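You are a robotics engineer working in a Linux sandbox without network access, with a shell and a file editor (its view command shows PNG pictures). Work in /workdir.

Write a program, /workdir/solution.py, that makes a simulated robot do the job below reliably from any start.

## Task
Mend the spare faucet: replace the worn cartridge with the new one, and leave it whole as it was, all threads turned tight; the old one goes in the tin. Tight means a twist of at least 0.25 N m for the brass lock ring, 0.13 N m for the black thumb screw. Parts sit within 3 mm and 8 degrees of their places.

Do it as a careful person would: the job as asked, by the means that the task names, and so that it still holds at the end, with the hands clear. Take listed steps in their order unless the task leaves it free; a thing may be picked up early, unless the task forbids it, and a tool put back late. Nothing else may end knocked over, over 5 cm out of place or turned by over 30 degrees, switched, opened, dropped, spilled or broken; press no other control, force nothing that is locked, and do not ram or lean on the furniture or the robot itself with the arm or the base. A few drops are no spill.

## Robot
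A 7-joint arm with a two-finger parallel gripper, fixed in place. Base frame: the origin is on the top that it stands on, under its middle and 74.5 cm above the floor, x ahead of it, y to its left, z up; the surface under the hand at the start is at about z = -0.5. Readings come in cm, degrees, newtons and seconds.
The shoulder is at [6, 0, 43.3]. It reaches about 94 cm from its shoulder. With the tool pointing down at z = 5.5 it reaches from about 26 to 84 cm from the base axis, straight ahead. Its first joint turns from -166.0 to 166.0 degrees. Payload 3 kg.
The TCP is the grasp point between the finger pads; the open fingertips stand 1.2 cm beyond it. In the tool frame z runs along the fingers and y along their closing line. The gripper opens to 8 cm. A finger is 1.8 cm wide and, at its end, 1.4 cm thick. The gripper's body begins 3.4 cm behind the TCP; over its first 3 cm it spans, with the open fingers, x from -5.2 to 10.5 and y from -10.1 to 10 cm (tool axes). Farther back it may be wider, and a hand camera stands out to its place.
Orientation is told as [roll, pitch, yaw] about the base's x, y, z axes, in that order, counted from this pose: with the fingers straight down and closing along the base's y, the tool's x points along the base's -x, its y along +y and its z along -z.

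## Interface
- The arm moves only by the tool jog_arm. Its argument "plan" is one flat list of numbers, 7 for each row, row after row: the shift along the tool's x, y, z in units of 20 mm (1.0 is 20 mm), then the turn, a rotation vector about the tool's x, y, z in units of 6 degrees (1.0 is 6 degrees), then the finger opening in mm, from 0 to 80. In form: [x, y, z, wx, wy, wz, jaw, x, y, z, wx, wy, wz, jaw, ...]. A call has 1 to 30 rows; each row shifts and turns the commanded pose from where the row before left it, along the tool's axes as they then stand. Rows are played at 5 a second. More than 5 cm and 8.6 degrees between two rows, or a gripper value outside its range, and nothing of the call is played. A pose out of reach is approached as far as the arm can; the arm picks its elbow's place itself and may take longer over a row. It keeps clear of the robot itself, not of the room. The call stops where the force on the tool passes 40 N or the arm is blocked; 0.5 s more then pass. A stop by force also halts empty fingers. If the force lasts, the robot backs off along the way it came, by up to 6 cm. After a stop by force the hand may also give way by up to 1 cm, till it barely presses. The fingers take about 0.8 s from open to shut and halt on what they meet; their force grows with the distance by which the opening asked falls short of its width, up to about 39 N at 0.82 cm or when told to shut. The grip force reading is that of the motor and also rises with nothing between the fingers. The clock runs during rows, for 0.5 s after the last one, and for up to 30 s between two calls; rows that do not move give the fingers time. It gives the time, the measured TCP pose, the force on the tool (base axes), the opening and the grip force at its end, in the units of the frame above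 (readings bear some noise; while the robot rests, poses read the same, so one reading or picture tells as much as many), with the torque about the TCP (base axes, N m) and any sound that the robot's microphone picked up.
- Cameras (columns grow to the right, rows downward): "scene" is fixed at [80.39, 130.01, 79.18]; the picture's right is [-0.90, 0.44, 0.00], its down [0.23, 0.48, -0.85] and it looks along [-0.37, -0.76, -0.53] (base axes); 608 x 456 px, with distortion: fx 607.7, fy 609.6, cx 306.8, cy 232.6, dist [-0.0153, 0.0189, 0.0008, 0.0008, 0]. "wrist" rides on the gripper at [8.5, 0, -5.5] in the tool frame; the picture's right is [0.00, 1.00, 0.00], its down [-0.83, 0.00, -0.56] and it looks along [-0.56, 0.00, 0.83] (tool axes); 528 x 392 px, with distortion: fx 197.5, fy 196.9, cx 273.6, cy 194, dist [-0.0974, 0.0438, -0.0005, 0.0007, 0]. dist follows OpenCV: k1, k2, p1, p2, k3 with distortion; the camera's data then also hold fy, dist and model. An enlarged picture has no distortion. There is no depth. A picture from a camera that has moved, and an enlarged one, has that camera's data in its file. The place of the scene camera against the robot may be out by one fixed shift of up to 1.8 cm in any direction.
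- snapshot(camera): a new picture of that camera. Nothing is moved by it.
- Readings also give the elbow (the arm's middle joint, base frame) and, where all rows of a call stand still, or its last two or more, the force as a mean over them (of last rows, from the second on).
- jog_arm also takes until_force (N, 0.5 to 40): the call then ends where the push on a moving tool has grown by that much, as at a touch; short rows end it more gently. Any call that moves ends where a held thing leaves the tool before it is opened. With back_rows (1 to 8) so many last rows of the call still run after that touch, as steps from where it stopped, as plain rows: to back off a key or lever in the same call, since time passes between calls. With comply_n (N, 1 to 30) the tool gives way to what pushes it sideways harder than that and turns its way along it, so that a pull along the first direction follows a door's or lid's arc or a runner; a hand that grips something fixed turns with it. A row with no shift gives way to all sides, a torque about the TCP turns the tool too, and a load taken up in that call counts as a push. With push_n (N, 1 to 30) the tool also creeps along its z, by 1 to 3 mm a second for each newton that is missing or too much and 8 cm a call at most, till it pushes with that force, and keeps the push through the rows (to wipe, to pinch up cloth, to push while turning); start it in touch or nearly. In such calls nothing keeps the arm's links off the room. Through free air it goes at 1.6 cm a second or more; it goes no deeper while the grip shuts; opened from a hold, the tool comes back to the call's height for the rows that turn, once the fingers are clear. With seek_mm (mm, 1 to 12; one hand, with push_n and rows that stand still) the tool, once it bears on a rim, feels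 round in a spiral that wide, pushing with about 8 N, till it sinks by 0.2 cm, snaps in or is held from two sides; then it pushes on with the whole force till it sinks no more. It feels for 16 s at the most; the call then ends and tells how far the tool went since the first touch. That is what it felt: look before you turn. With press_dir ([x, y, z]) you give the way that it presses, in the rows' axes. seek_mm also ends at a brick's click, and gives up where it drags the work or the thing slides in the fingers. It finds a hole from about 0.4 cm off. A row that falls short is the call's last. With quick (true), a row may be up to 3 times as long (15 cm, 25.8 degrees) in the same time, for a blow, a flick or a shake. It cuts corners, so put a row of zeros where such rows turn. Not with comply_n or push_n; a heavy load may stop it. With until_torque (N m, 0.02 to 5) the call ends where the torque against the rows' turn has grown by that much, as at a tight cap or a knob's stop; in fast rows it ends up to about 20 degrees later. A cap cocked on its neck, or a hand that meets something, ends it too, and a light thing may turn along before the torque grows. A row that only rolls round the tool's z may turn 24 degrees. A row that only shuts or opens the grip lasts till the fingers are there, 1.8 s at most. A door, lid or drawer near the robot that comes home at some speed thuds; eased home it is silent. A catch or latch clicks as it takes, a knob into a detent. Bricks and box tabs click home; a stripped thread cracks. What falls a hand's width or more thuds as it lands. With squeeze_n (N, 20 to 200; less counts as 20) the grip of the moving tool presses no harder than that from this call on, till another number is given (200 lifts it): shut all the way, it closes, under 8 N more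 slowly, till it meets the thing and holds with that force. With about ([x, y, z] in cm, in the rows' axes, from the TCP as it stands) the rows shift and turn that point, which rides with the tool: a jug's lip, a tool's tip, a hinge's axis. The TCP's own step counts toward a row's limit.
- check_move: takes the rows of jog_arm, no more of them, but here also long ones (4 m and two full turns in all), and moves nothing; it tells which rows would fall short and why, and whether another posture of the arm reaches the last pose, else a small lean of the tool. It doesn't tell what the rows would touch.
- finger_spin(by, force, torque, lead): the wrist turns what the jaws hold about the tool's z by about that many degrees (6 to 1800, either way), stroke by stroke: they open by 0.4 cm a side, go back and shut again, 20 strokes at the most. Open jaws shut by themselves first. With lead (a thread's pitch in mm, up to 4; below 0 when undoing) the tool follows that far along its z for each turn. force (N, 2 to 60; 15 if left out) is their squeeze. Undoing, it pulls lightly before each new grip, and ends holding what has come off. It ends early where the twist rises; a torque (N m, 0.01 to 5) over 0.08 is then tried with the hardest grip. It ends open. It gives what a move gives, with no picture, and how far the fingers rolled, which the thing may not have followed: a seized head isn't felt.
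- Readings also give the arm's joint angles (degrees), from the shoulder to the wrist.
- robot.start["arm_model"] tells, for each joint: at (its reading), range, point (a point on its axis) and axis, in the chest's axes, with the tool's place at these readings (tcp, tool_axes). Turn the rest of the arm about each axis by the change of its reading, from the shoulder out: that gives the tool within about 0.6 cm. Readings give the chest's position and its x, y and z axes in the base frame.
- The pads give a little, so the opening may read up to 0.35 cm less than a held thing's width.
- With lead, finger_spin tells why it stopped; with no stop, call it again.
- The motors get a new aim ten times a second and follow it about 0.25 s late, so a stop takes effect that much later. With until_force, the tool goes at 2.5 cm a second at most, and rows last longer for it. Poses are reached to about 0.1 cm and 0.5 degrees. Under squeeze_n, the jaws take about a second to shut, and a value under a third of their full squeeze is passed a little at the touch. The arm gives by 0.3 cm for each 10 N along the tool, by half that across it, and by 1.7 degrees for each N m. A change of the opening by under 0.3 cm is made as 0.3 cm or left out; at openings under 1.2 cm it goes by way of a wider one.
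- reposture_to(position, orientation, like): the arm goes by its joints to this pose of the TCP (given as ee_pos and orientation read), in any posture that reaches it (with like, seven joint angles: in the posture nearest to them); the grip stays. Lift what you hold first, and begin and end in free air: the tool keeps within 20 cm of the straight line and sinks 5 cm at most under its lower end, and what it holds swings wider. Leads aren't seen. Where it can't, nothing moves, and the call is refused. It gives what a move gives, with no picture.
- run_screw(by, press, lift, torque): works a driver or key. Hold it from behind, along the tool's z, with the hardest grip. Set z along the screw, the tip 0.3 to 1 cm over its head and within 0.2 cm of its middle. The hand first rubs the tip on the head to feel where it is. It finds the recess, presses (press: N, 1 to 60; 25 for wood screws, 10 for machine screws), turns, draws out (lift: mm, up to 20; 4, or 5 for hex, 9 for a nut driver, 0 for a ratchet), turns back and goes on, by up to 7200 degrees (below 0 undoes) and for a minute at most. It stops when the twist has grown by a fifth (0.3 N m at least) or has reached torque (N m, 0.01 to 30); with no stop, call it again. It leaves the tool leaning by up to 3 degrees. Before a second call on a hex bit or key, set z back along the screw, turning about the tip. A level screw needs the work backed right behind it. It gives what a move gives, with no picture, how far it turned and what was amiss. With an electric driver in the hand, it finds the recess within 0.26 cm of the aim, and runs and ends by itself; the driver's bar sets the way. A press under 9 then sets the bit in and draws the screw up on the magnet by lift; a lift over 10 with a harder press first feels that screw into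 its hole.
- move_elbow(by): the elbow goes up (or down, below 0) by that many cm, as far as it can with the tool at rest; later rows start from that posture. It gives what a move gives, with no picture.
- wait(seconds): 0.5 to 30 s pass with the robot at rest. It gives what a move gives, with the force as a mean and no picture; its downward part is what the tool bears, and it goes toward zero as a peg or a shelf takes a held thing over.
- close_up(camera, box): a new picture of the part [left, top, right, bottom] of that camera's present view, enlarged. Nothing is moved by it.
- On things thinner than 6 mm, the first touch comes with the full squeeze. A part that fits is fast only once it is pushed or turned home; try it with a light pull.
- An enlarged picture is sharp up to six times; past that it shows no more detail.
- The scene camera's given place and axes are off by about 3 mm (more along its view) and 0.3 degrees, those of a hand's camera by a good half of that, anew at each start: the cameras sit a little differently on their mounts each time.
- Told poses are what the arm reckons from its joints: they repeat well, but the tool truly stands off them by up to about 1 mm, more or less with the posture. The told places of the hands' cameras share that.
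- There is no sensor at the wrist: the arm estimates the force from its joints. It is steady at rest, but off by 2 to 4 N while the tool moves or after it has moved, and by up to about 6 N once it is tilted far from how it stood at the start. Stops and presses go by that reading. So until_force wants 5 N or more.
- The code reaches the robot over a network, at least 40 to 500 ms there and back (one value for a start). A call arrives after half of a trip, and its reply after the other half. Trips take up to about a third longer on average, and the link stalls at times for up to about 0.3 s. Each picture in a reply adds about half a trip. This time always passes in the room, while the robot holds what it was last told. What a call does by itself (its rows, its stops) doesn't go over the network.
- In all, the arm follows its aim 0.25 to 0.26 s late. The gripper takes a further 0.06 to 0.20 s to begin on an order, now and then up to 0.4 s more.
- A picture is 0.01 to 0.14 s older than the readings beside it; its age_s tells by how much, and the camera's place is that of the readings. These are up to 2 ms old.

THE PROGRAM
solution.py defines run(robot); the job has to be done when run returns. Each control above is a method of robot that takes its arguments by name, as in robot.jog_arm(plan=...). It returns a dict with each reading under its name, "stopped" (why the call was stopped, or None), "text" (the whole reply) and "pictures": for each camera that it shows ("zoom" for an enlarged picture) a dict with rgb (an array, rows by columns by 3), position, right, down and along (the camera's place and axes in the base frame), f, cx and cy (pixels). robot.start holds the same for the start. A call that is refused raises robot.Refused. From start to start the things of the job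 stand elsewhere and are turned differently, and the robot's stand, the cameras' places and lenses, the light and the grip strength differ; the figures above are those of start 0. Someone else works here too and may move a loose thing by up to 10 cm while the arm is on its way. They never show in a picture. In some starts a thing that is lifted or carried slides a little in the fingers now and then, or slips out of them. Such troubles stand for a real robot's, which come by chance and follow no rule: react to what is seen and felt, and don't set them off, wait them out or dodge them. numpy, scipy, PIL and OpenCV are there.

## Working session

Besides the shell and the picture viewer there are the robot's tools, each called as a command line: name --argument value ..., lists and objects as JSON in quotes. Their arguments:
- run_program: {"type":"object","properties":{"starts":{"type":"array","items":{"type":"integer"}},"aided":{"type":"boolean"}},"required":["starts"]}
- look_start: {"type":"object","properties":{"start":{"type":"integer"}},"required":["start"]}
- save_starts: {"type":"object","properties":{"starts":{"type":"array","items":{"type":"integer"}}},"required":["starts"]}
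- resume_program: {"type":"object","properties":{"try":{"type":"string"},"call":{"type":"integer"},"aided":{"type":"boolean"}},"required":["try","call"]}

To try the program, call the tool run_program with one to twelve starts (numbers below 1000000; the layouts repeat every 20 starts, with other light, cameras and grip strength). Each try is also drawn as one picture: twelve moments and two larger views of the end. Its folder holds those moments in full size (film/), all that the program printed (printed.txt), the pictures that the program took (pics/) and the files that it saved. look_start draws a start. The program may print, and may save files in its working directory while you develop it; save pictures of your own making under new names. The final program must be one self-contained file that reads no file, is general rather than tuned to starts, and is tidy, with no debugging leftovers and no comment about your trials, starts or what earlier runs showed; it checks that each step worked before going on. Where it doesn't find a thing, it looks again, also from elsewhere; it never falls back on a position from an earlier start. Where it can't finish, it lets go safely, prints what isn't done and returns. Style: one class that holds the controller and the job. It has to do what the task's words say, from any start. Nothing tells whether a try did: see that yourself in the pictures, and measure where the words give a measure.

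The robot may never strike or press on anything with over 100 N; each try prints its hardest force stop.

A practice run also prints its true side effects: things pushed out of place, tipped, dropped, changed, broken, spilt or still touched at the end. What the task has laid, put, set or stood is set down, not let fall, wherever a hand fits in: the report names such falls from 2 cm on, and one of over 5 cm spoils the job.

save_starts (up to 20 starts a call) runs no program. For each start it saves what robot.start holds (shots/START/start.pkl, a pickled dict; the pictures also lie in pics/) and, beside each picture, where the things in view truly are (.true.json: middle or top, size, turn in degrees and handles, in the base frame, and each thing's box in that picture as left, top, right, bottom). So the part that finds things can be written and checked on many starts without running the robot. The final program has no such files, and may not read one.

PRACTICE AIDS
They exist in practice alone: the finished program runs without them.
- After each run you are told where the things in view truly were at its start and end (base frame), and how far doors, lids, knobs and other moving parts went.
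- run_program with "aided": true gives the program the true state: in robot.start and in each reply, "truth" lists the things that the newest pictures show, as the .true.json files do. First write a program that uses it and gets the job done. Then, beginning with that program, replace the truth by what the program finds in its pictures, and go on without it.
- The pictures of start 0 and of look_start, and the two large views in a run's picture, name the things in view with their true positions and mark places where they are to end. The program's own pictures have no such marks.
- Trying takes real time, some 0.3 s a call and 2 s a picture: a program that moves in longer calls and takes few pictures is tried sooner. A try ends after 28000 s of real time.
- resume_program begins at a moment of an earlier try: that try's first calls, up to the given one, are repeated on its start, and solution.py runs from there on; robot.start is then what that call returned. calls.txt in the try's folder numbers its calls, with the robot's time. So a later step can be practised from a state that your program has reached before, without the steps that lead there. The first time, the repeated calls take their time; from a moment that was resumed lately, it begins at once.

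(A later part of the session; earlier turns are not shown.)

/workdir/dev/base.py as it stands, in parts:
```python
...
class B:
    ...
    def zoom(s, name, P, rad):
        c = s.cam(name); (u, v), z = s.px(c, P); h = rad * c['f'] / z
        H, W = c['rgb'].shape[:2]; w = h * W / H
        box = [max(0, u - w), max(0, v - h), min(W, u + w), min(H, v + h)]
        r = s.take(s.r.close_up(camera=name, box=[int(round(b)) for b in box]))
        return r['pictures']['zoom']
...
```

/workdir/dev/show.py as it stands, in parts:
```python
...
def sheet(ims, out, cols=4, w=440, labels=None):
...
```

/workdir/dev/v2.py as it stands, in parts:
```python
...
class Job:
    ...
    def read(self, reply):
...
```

View /workdir/m1.png

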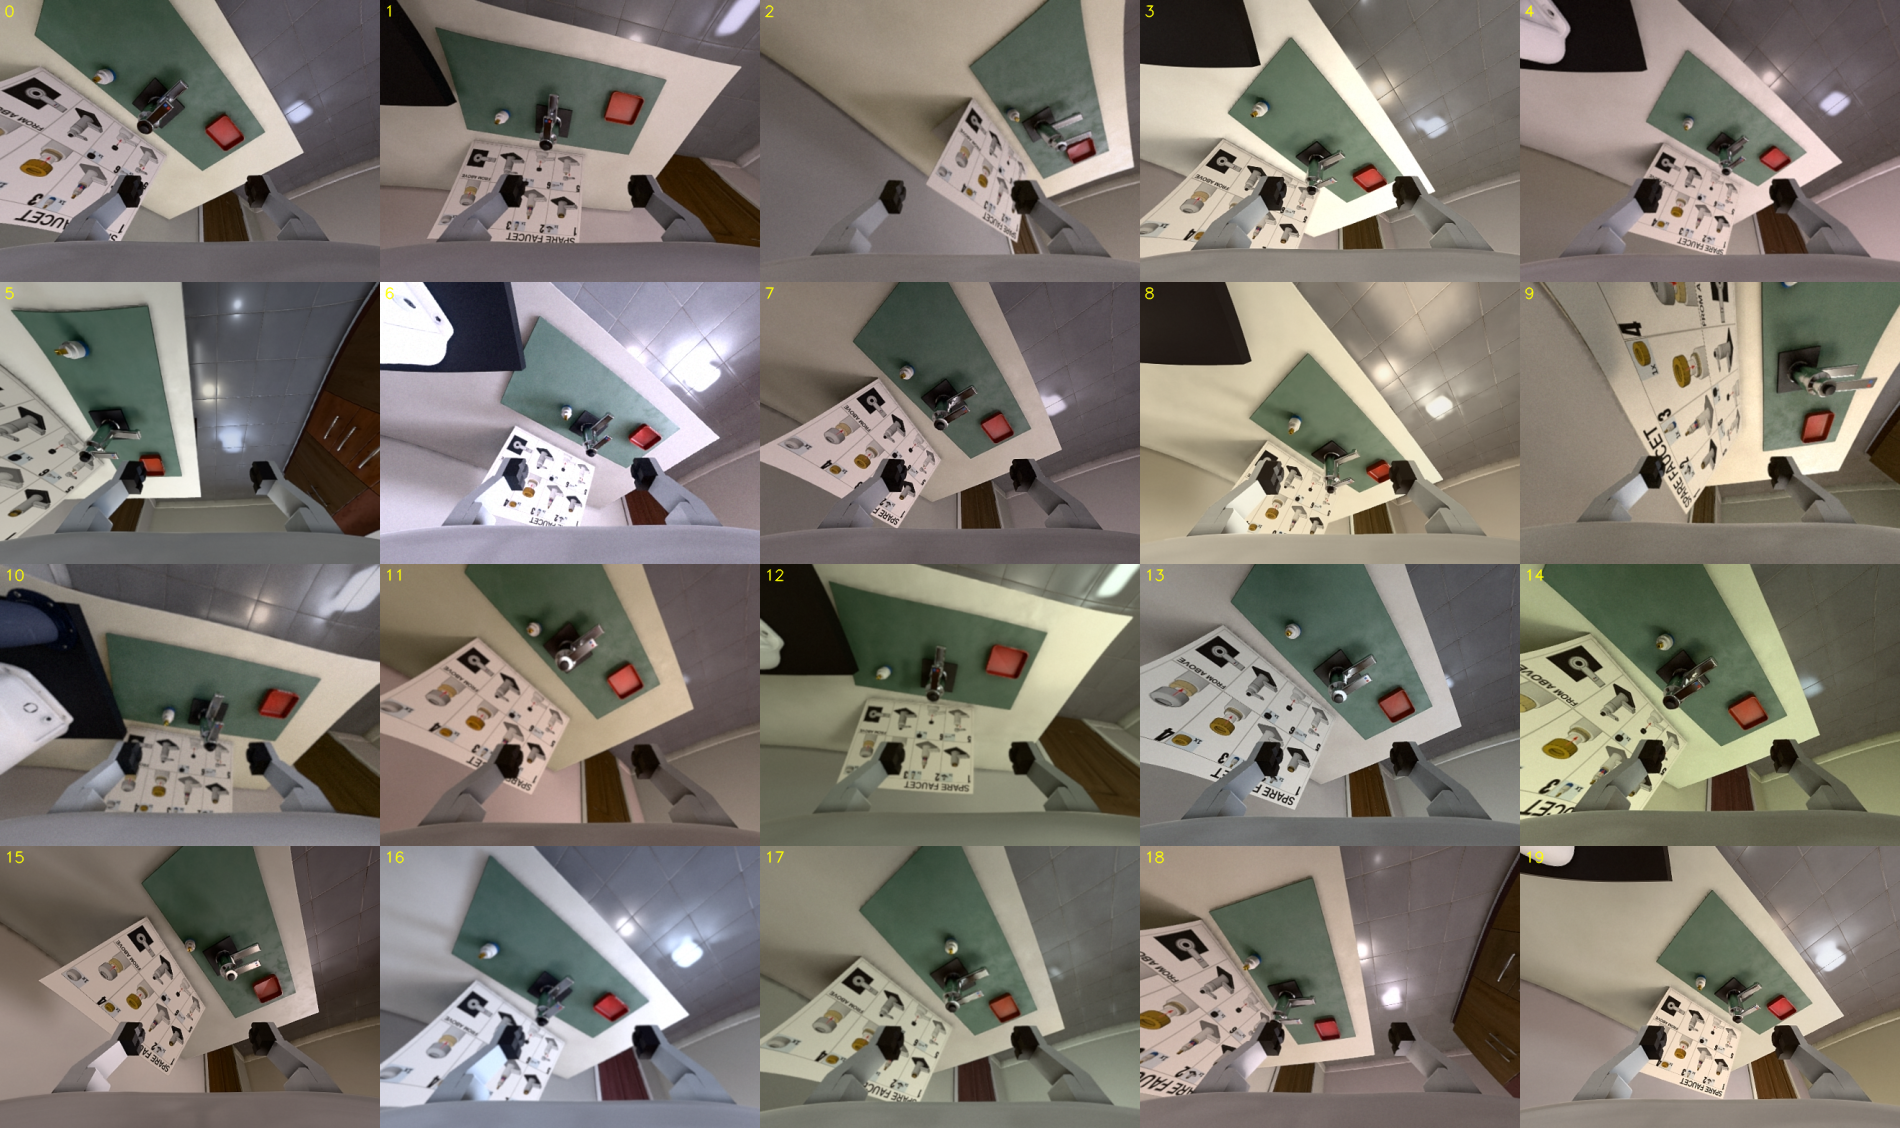

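View /workdir/m2.png

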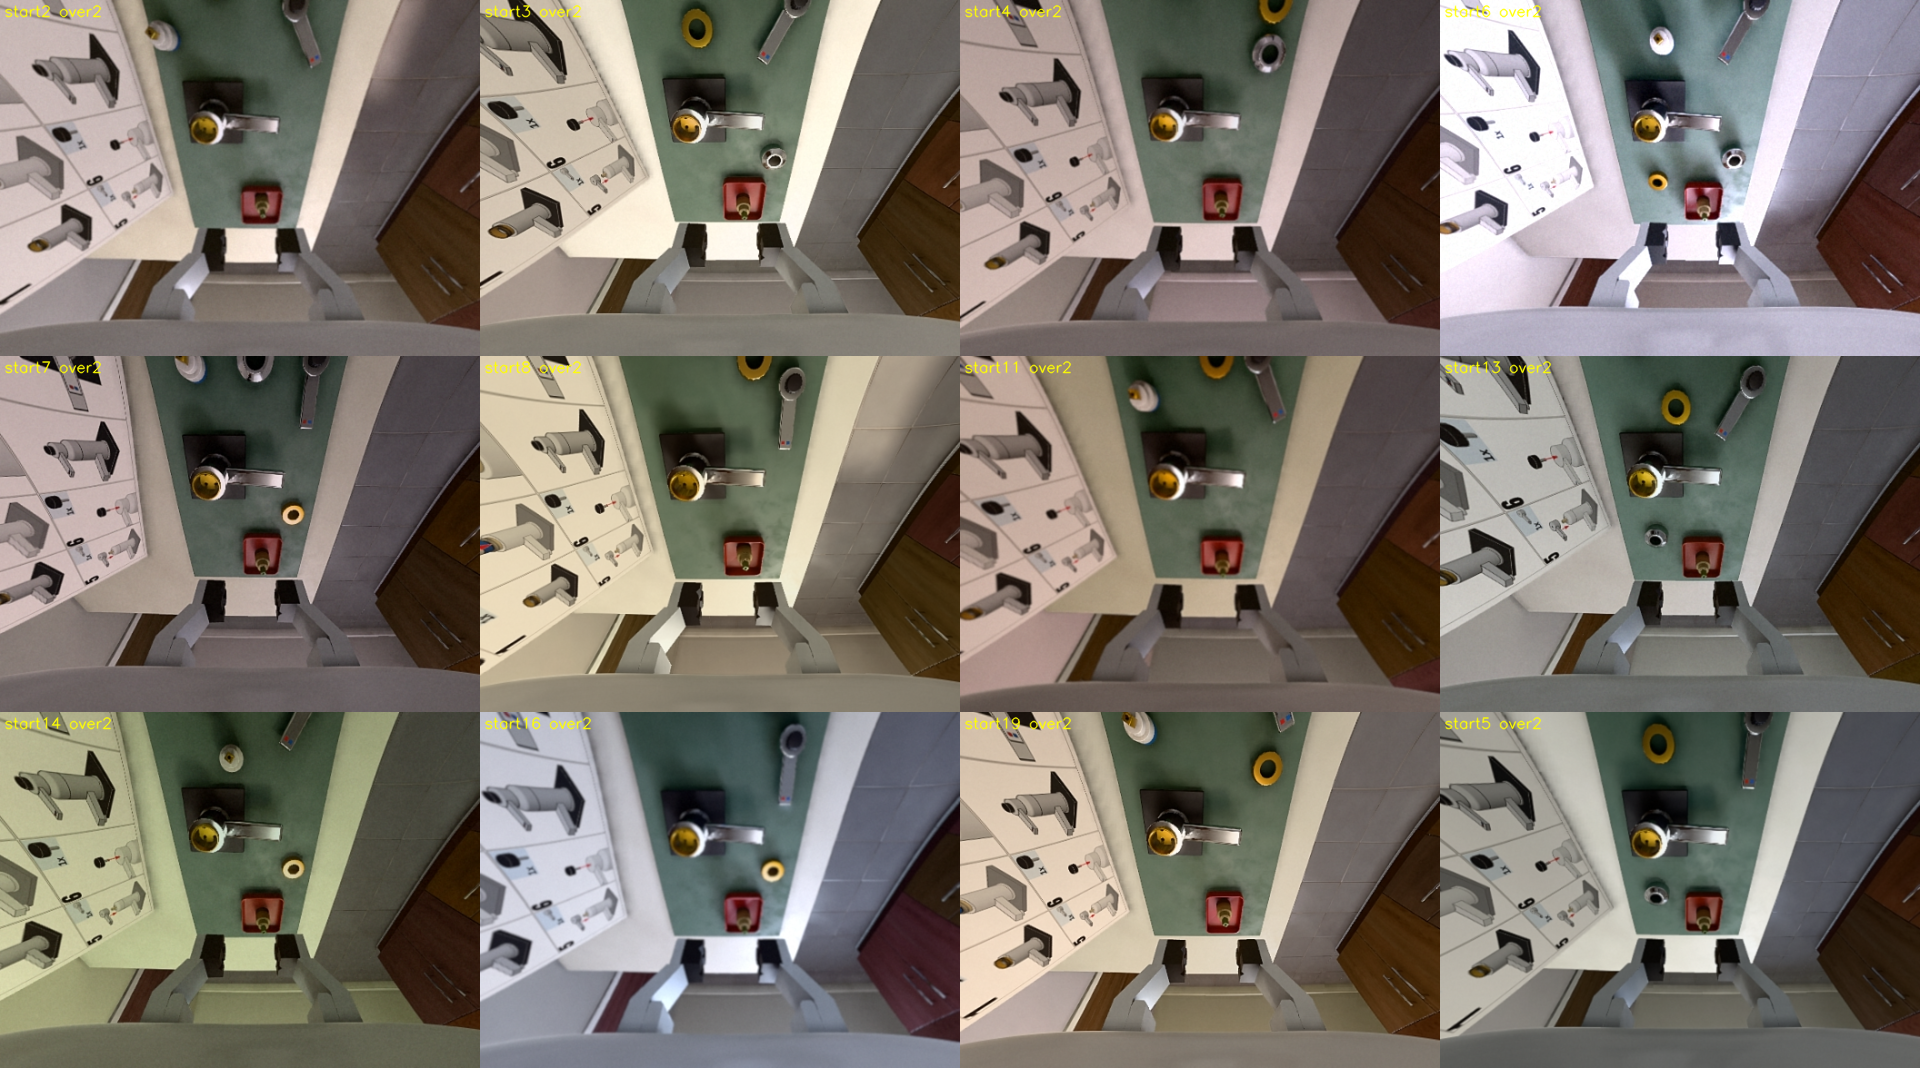

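```bash
cd /workdir && ls runs/002_start1/pics runs/003_start1/pics pics | head -60; python3 dev/show.py runs/020_start3; cat runs/020_start3/printed.txt | cut -c1-220 | head -120
```

```text
pics:

runs/002_start1/pics:
000_scene.json
000_scene.png
000_wrist.json
000_wrist.png
001_zoom.json
001_zoom.png
002_zoom.json
002_zoom.png
003_zoom.json
003_zoom.png
004_zoom.json
004_zoom.png
005_zoom.json
005_zoom.png
006_zoom.json
006_zoom.png
007_zoom.json
007_zoom.png
008_zoom.json
008_zoom.png
009_zoom.json
009_zoom.png
011_zoom.json
011_zoom.png
012_zoom.json
012_zoom.png

runs/003_start1/pics:
000_scene.json
000_scene.png
000_wrist.json
000_wrist.png
003_wrist.json
003_wrist.png
004_wrist.json
004_wrist.png
006_zoom.json
006_zoom.png
011_wrist.json
011_wrist.png
012_zoom.json
012_zoom.png
016_zoom.json
016_zoom.png
017_scene.json
017_scene.png
018_zoom.json
018_zoom.png
020_zoom.json
020_zoom.png
023_zoom.json
023_zoom.png
024_zoom.json
024_zoom.png
027_zoom.json
027_zoom.png
028_zoom.json
0 over wrist (392, 528, 3) 198
1 over scene (456, 608, 3) 542
2 over wrist (392, 528, 3) 198
3 body wrist (393, 528, 3) 476
4 body wrist (393, 528, 3) 478
5 body wrist (393, 528, 3) 476
6 body wrist (393, 528, 3) 478
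7 body wrist (393, 528, 3) 478
8 top wrist (393, 528, 3) 730
9 before undo screw wrist (393, 528, 3) 715
10 before lever wrist (393, 528, 3) 399
11 gripped lever wrist (393, 528, 3) 446
12 carried lever wrist (393, 528, 3) 444
13 placed lever wrist (393, 528, 3) 429
14 before dome wrist (393, 528, 3) 679
15 gripped dome wrist (393, 528, 3) 445
16 carried dome wrist (393, 528, 3) 445
17 placed dome wrist (393, 528, 3) 656
18 before undo ring wrist (393, 528, 3) 663
19 gripped ring wrist (393, 528, 3) 435
20 carried ring wrist (393, 528, 3) 435
21 placed ring wrist (393, 528, 3) 647
22 before worn wrist (393, 528, 3) 689
23 gripped worn wrist (393, 528, 3) 518
24 carried worn wrist (393, 528, 3) 305
25 placed worn wrist (393, 528, 3) 563
26 over2 wrist (392, 528, 3) 198
27 over2 scene (456, 608, 3) 542
28 before new wrist (393, 528, 3) 727
29 gripped new wrist (393, 528, 3) 540
30 above new wrist (393, 528, 3) 523
31 fitted new wrist (393, 528, 3) 782
32 before ring wrist (393, 528, 3) 674
33 gripped ring wrist (393, 528, 3) 442
34 above ring wrist (393, 528, 3) 354
35 fitted ring wrist (393, 528, 3) 698
36 tight ring wrist (393, 528, 3) 656
37 before dome wrist (393, 528, 3) 669
38 gripped dome wrist (393, 528, 3) 438
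39 above dome wrist (393, 528, 3) 345
40 fitted dome wrist (393, 528, 3) 682
41 before lever wrist (393, 528, 3) 394
42 gripped lever wrist (393, 528, 3) 435
43 above lever wrist (393, 528, 3) 345
44 fitted lever wrist (393, 528, 3) 674
45 tight screw wrist (393, 528, 3) 705
54 stroke 0 0.05 -0.02 [-5.0, 0.0, -0.1] rose 0.0 False [12.7, 15.0] -176.0 [-9.6, 32.1, 41.7, 134.0, -46.5, 28.8, -122.8]
112 stroke 5 0.01 0.01 [-2.0, 0.4, 0.6] rose 0.0 False [12.9, 15.3] -157.0 [-8.3, 31.0, 40.6, 134.1, -44.3, 28.7, -124.5]
124 stroke 6 -0.01 0.05 [-0.4, -0.4, 1.6] rose 0.6 True [13.5, 15.9] 62.0 [-8.9, 30.1, 41.4, 134.4, -43.1, 29.0, -124.8]
129 approach lever lean 0 wrist 46 gap 14.2 up 4.0
136 grip lever 3.54 43.8 [0.1, -1.6, 2.3] err [ 0.04  0.04 -0.07]
139 lever lift True [-1.3, -1.8, 0.2]
141 park lever [14.9 15. ] gap 4.2 wrist -96
150 set down lever 0.15
155 approach dome lean 0 wrist 6 gap 10.1 up 4.0
165 grip dome 5.05 44.2 [-0.8, -1.3, 0.6] err [ 0.05 -0.   -0.01]
169 heard pop
169 park dome [14.9 -9. ] gap 1.8 wrist -68
177 set down dome 0.08
198 stroke 0 0.0 -0.02 [1.7, 0.4, 1.5] rose 0.0 False [9.3, 11.0] -82.0 [-9.0, 41.0, 39.3, 130.0, -59.4, 28.9, -114.2]
249 park ring [ 1.4 12. ] gap 1.5 wrist -12
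256 !! SLID ring [0.1  0.04 0.72] [-0.03 -0.15  0.67] 0 0 at [35.4 23.7  2.5] tool [35.25 23.71  3.17]
259 set down ring 0.07
264 approach worn lean 0 wrist -44 gap 13.3 up 4.0
271 grip worn 0.92 44.1 [0.9, -1.0, 1.1] err [ 0.04 -0.05  0.05]
273 worn pull [-0.3, -1.4, -9.0] [0.2, 10.1]
276 park worn [  9.2 -20.2] gap 7.6 wrist 9
284 set down worn 0.44
293 check would fall short: row 5, 6 (row 5: joint 3, 7 at its end (1 is at the shoulder); short by 2.8 cm and 0.0 degrees; another posture of the arm reaches the last pose)
293 check would fall short: row 5, 6 (row 5: joint 4 at its end (1 is at the shoulder); short by 7.0 cm and 0.0 degrees; another posture of the arm reaches the last pose)
293 approach new lean 12 wrist -73 gap 2.3 up 4.0
302 grip new 0.92 44.1 [-1.2, -1.0, 0.8] err [ 0.1  -0.05 -0.03]
311 touch new 2.78 err [0.56 0.  ] [9.2, 16.2] 0
316 pushed new -0.04 [-1.0, -1.1, 19.8] [6.4, 13.4] want 6.36
322 approach ring lean 0 wrist -15 gap 2.1 up 4.0
343 touch ring 0.45 err [ 0.08 -0.01] [9.6, 11.3] 0
365 tighten 0 [0.14, 0.05, 0.02] 0.07 [9.5, 11.3] 97.0 -141.0
367    twist 0.02 0.03 -0.02 0.04
386 tighten 1 [0.27, 0.06, 0.17, 0.11, 0.18, 0.2, 0.06, 0.45] 0.19 [9.4, 11.2] -127.0 -141.0
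388    twist 0.45 0.45 0.27 0.18
407 tighten 2 [0.18, 0.1, 0.18, 0.11, -0.01, 0.09, 0.17, 0.17] 0.12 [9.4, 11.1] 9.0 -141.0
410    twist 0.17 0.11 0.2 -0.03
425 tighten 3 [0.23, 0.0, 0.06] 0.1 [9.3, 11.0] 159.0 -141.0
427    twist 0.06 0.02 0.04 0.02
446 tighten 4 [0.11, 0.27, 0.11, 0.21, 0.15, 0.12, 0.18, 0.02] 0.15 [9.2, 10.9] -65.0 -141.0
448    twist 0.02 0.06 0.04 -0.02
464 tighten 5 [0.39, 0.28, 0.4, 1.11] 0.55 [9.2, 10.9] -121.0 -144.0
466    twist 1.11 0.63 0.13 0.98
469 approach dome lean 0 wrist -68 gap 1.8 up 4.0
478 grip dome 5.05 43.4 [0.1, -2.2, 0.4] err [-0.11 -0.06  0.05]
488 touch dome 1.88 err [-0.01 -0.03] [10.8, 13.7] 0
493 !! SLID dome [ 0.14 -0.07  0.35] [ 0.22 -0.11  0.14] 0 7 at [45.4 30.2 10.9] tool [45.42 30.44 11.04]
493 pushed dome 0.37 [-0.3, -2.2, 3.7] [9.1, 12.7] want 9.02
498 approach lever lean 0 wrist 84 gap 2.8 up 4.0
507 grip lever 3.56 43.5 [0.8, -2.8, 1.2] err [-0.05 -0.12  0.08]
515 !! SLID lever [3.29 0.06 0.33] [ 3.1  -0.07  0.34] 0 0 at [37.  30.2 16.6] tool [40.04 30.83 16.93]
521 touch lever 1.48 err [ 0.03 -0.06] [13.4, 16.1] 0
526 seek 0.08 [-0.23, -0.03, -1.41] stopped in row 3: it sank and bears again, or is held from two sides; the commanded pose is now the measured one
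551 tighten 0 [0.07, 0.05, 0.0] 0.04 [12.9, 15.3] -142.0 -144.0
554    twist 0.0 0.0 0.14 -0.14
569 tighten 1 [0.16, -0.01, 0.18] 0.11 [12.8, 15.2] 10.0 -144.0
571    twist 0.18 0.19 0.07 0.11
586 tighten 2 [-0.1, 0.01, 0.04] -0.02 [12.8, 15.2] 161.0 -144.0
589    twist 0.04 0.04 0.05 -0.01
608 tighten 3 [0.04, 0.26, 0.16, 0.14, 0.1, 0.18, 0.1, 0.11] 0.14 [12.7, 15.1] -63.0 -144.0
610    twist 0.11 0.13 0.1 0.01
625 tighten 4 [0.14, 0.1, -0.02] 0.07 [12.7, 15.1] 88.0 -144.0
627    twist -0.02 -0.02 -0.05 0.03
641 tighten 5 [0.13, 0.0, 0.07] 0.07 [12.6, 15.0] -120.0 -144.0
644    twist 0.07 0.08 0.06 0.01
663 tighten 6 [0.15, 0.22, 0.1, 0.06, 0.14, -0.03, 0.13, 0.12] 0.11 [12.6, 15.0] 16.0 -144.0
665    twist 0.12 0.13 0.12 0.0
684 tighten 7 [0.58, 0.59, 0.38, 0.36, 0.59, 0.48, 0.42, 0.49] 0.49 [12.6, 15.0] -52.0 -144.0
688    twist 0.25 0.24 0.11 0.14
690 DONE



                                                                                                                                                                                                                            
```

```bash
cd /workdir && python3 dev/show.py runs/020_start3 "list(range(22,46))" 6 320; python3 - <<'E'
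import sys,glob,cv2; sys.path.insert(0,'dev')
from show import *
F=sorted(glob.glob('runs/002_start1/pics/*zoom.png'))
sheet([cv2.imread(f)[...,::-1] for f in F],'m2.png',4,480)
E
```

```text
(no output)
```

View /workdir/m1.png

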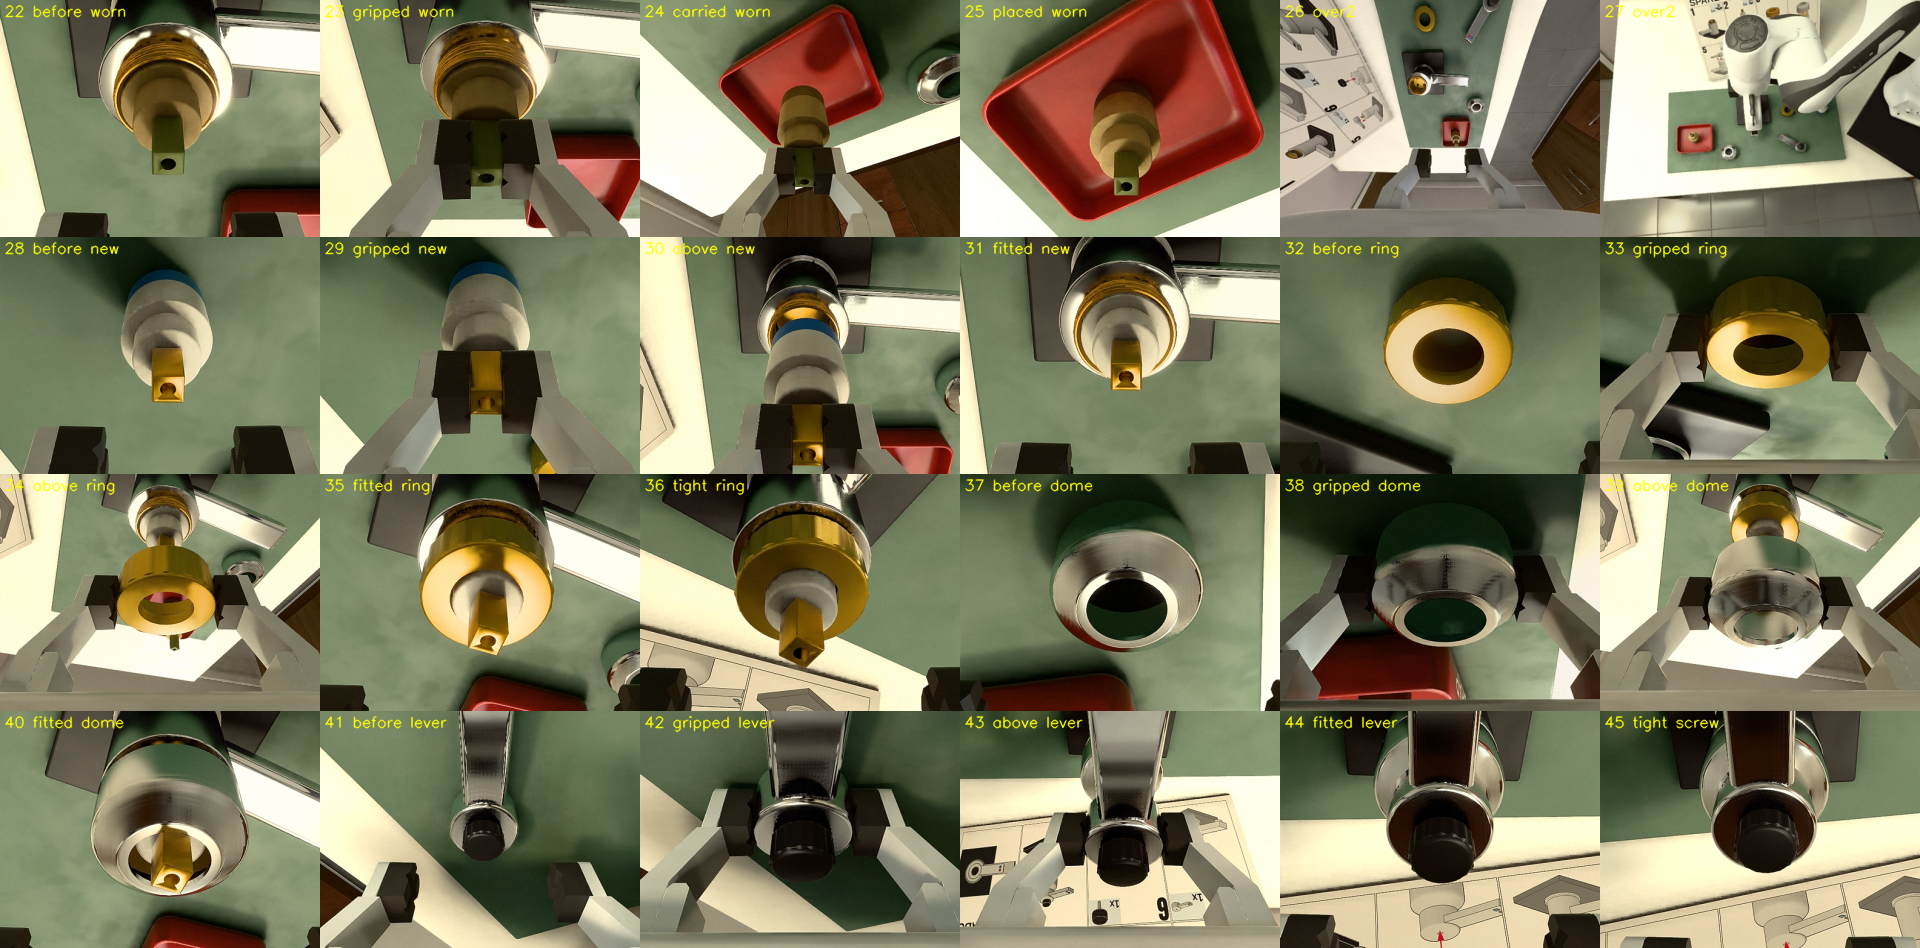

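View /workdir/m2.png

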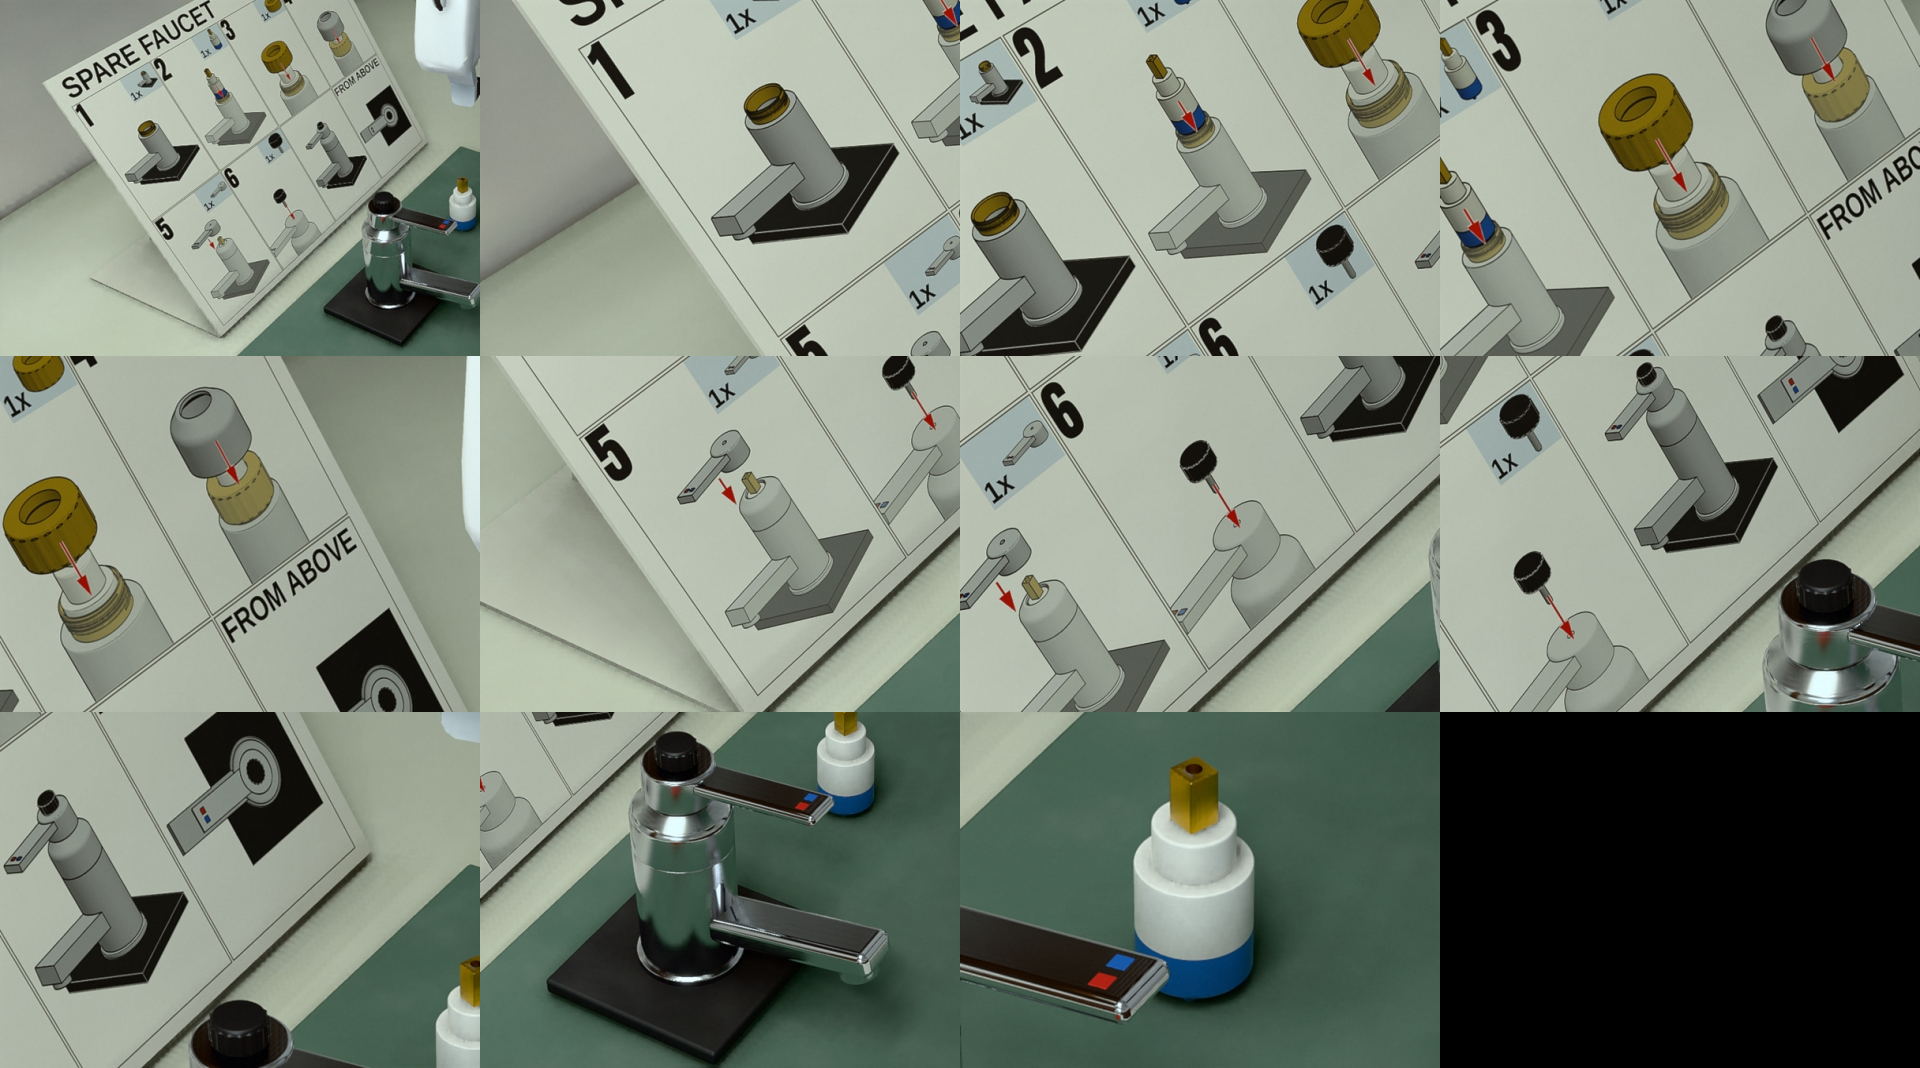

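```bash
cd /workdir && python3 - <<'E'
import glob,re
for f in sorted(glob.glob('runs/0[12][079]_start*/printed.txt')):
    if f[5:8]<'017': continue
    t=open(f).read()
    out=[]
    for m in re.finditer(r'tighten (\d+) \[(.*?)\] (\S+) \[(.*?),.*?\] (\S+) (\S+)',t):
        if m[1]=='0': out.append('|')
        out.append(m[3]+'/'+m[5][:-2])
    print(f[9:17],' '.join(out)); print('      pull',re.findall(r'worn pull (.*)',t), re.findall(r'stroke (\d+) .*True',t))
E
cat runs/022_start10/printed.txt | cut -c1-400 | head -30; grep -h -o "stopped in row [0-9]*: .*" runs/*/printed.txt runs/*/calls.txt | sed 's/[0-9.]\+/N/g' | cut -c1-260 | sort | uniq -c | sort -rn | head -20
```

```text
start0/p | -0.03/128 0.01/-88 -0.1/59 -0.04/-158 0.02/-12 0.64/-106
      pull ['[-3.6, -1.6, -15.1] [0.3, 10.8]'] ['7', '5']
start12/ | -0.0/-61 -0.02/91 -0.03/-119 -0.04/31 0.41/-128
      pull ['[1.7, -1.6, -9.6] [0.2, 10.0]'] []
start2/p 
      pull [] []
start5/p 
      pull ['[0.1, -1.4, -11.2] [0.2, 10.6]'] ['5']
start9/p | -0.03/-143 -0.13/9 -0.12/160 -0.07/-49 0.62/127 | -0.1/-58 -0.05/95 -0.14/-113 -0.07/38 -0.02/-171 -0.06/-19 -0.12/133 -0.03/-76 0.03/-127 0.01/-128 0.11/-130
      pull ['[-2.7, 0.7, -14.0] [0.4, 10.1]'] ['7']
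start10/ 
      pull [] []
start11/ | 0.04/-91 0.04/59 0.09/-147 -0.0/5 0.45/-137 0.61/-142
      pull ['[-1.9, 0.0, -14.4] [0.1, 10.2]'] []
start13/ | 0.05/-134 0.09/15 0.03/169 0.02/-39 0.73/-112 | 0.09/-34 0.03/118 0.11/-90 0.08/61 0.03/-147 0.04/4 0.0/155 0.2/53
      pull ['[0.4, 1.2, -16.2] [0.2, 10.5]'] ['5']
start14/ | 0.2/51 0.22/-172 0.2/-36 0.18/99 0.22/-125 0.55/88 | 0.18/52 0.15/-172 0.22/-36
      pull ['[-3.1, 0.9, -15.8] [0.1, 10.2]'] ['6', '5']
start16/ 
      pull ['[-1.2, 0.8, -8.5] [0.3, 10.4]'] []
start19/ 
      pull ['[-1.3, -1.4, -16.9] [-0.1, 10.3]'] ['5']
start2/p | -0.03/60 -0.02/-148 0.02/8 -0.01/160 0.02/-48 0.62/134 | 0.07/-33 0.02/119 0.04/-89 -0.03/62 0.02/-147 0.11/4 0.0/156 0.26/-25
      pull ['[0.8, -0.3, -14.1] [0.2, 10.3]'] ['7', '5']
start3/p | 0.07/97 0.19/-127 0.12/9 0.1/159 0.15/-65 0.55/-121 | 0.04/-142 0.11/10 -0.02/161 0.14/-63 0.07/88 0.07/-120 0.11/16 0.49/-52
      pull ['[-0.3, -1.4, -9.0] [0.2, 10.1]'] ['6']
start4/p | -0.13/-150 -0.04/5 -0.13/156 -0.01/-52 0.05/163 0.34/152
      pull ['[-0.4, 0.2, -16.0] [0.6, 10.6]'] []
start6/p | -0.14/-60 -0.04/97 -0.08/-105 -0.05/52 0.01/-150 0.07/28 0.34/20 | -0.08/55 -0.15/-151 -0.0/1 -0.08/152 -0.11/-57 -0.02/95 -0.03/-114 0.2/39
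      pull ['[1.0, -2.0, -10.1] [-0.1, 9.5]'] ['6']
start7/p | 0.06/-77 0.08/73 0.03/-136 0.04/15 0.01/166 0.29/-50 | 0.07/38
      pull ['[0.4, -0.7, -9.6] [0.8, 10.8]'] ['5', '5']
start8/p | 0.11/12 0.01/162 0.08/-47 -0.04/105 -0.01/-104 0.69/-129 | 0.01/-108 0.09/43 0.05/-166 -0.01/-14 -0.01/136 0.07/-73 0.11/-133 0.2/-140
      pull ['[-1.3, 0.0, -10.6] [0.7, 10.9]'] ['5']
{'ee_pos': [12.13, 47.88, 20.19], 'orientation': [-0.1, 0.4, 178.3], 'joint angles': [16.6, 31.5, 61.6, 137.3, -50.0, 37.4, -60.8], 'elbow': [22.99, 12.6, 68.21], 'contact_force': [-1.5, 0.3, 0.4]}
      8 stopped in row N: the force on the tool changed by as much as was asked; the commanded po'}
      8 stopped in row N: it sank and bears again, or is held from two sides; the commanded pose is now the measured one
      2 stopped in row N: the held thing left the tool; the commanded pose is now the measured one []
      2 stopped in row N: the force on the tool changed by as much as was asked; the commanded pose now lies on the row's line, as far along as the tool got", 'stops so far': 'N, the hardest at N N', 'stopped in row N': "the force on the tool changed by as much as was
      2 stopped in row N: the force on the tool changed by as much as was asked; the commanded pos'}
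      1 stopped in row N: the torque grew by the amount asked; the commanded pose is now the meas'}
      1 stopped in row N: the force on the tool passed its limit at N N (the readings are from after the stop); the commanded pose is now the measured one', 'stops so far': 'N, the hardest at N N', 'stopped in row N': 'the force on the tool passed its limit at N N (th
      1 stopped in row N: the force on the tool changed by as much as was asked; the commanded pose now lies on the row's line, as far along as the tool got", 'stopped in row N': "the force on the tool changed by as much as was asked; the commanded pose now lies on th
      1 stopped in row N: the arm was blocked (forearm on something outside); the commanded pose is now the measured one []
      1 stopped in row N: it sank and bears again, or is held from two sides; the commanded pose i', 'the tool went since the first touch': [-N, -N, N]}
```

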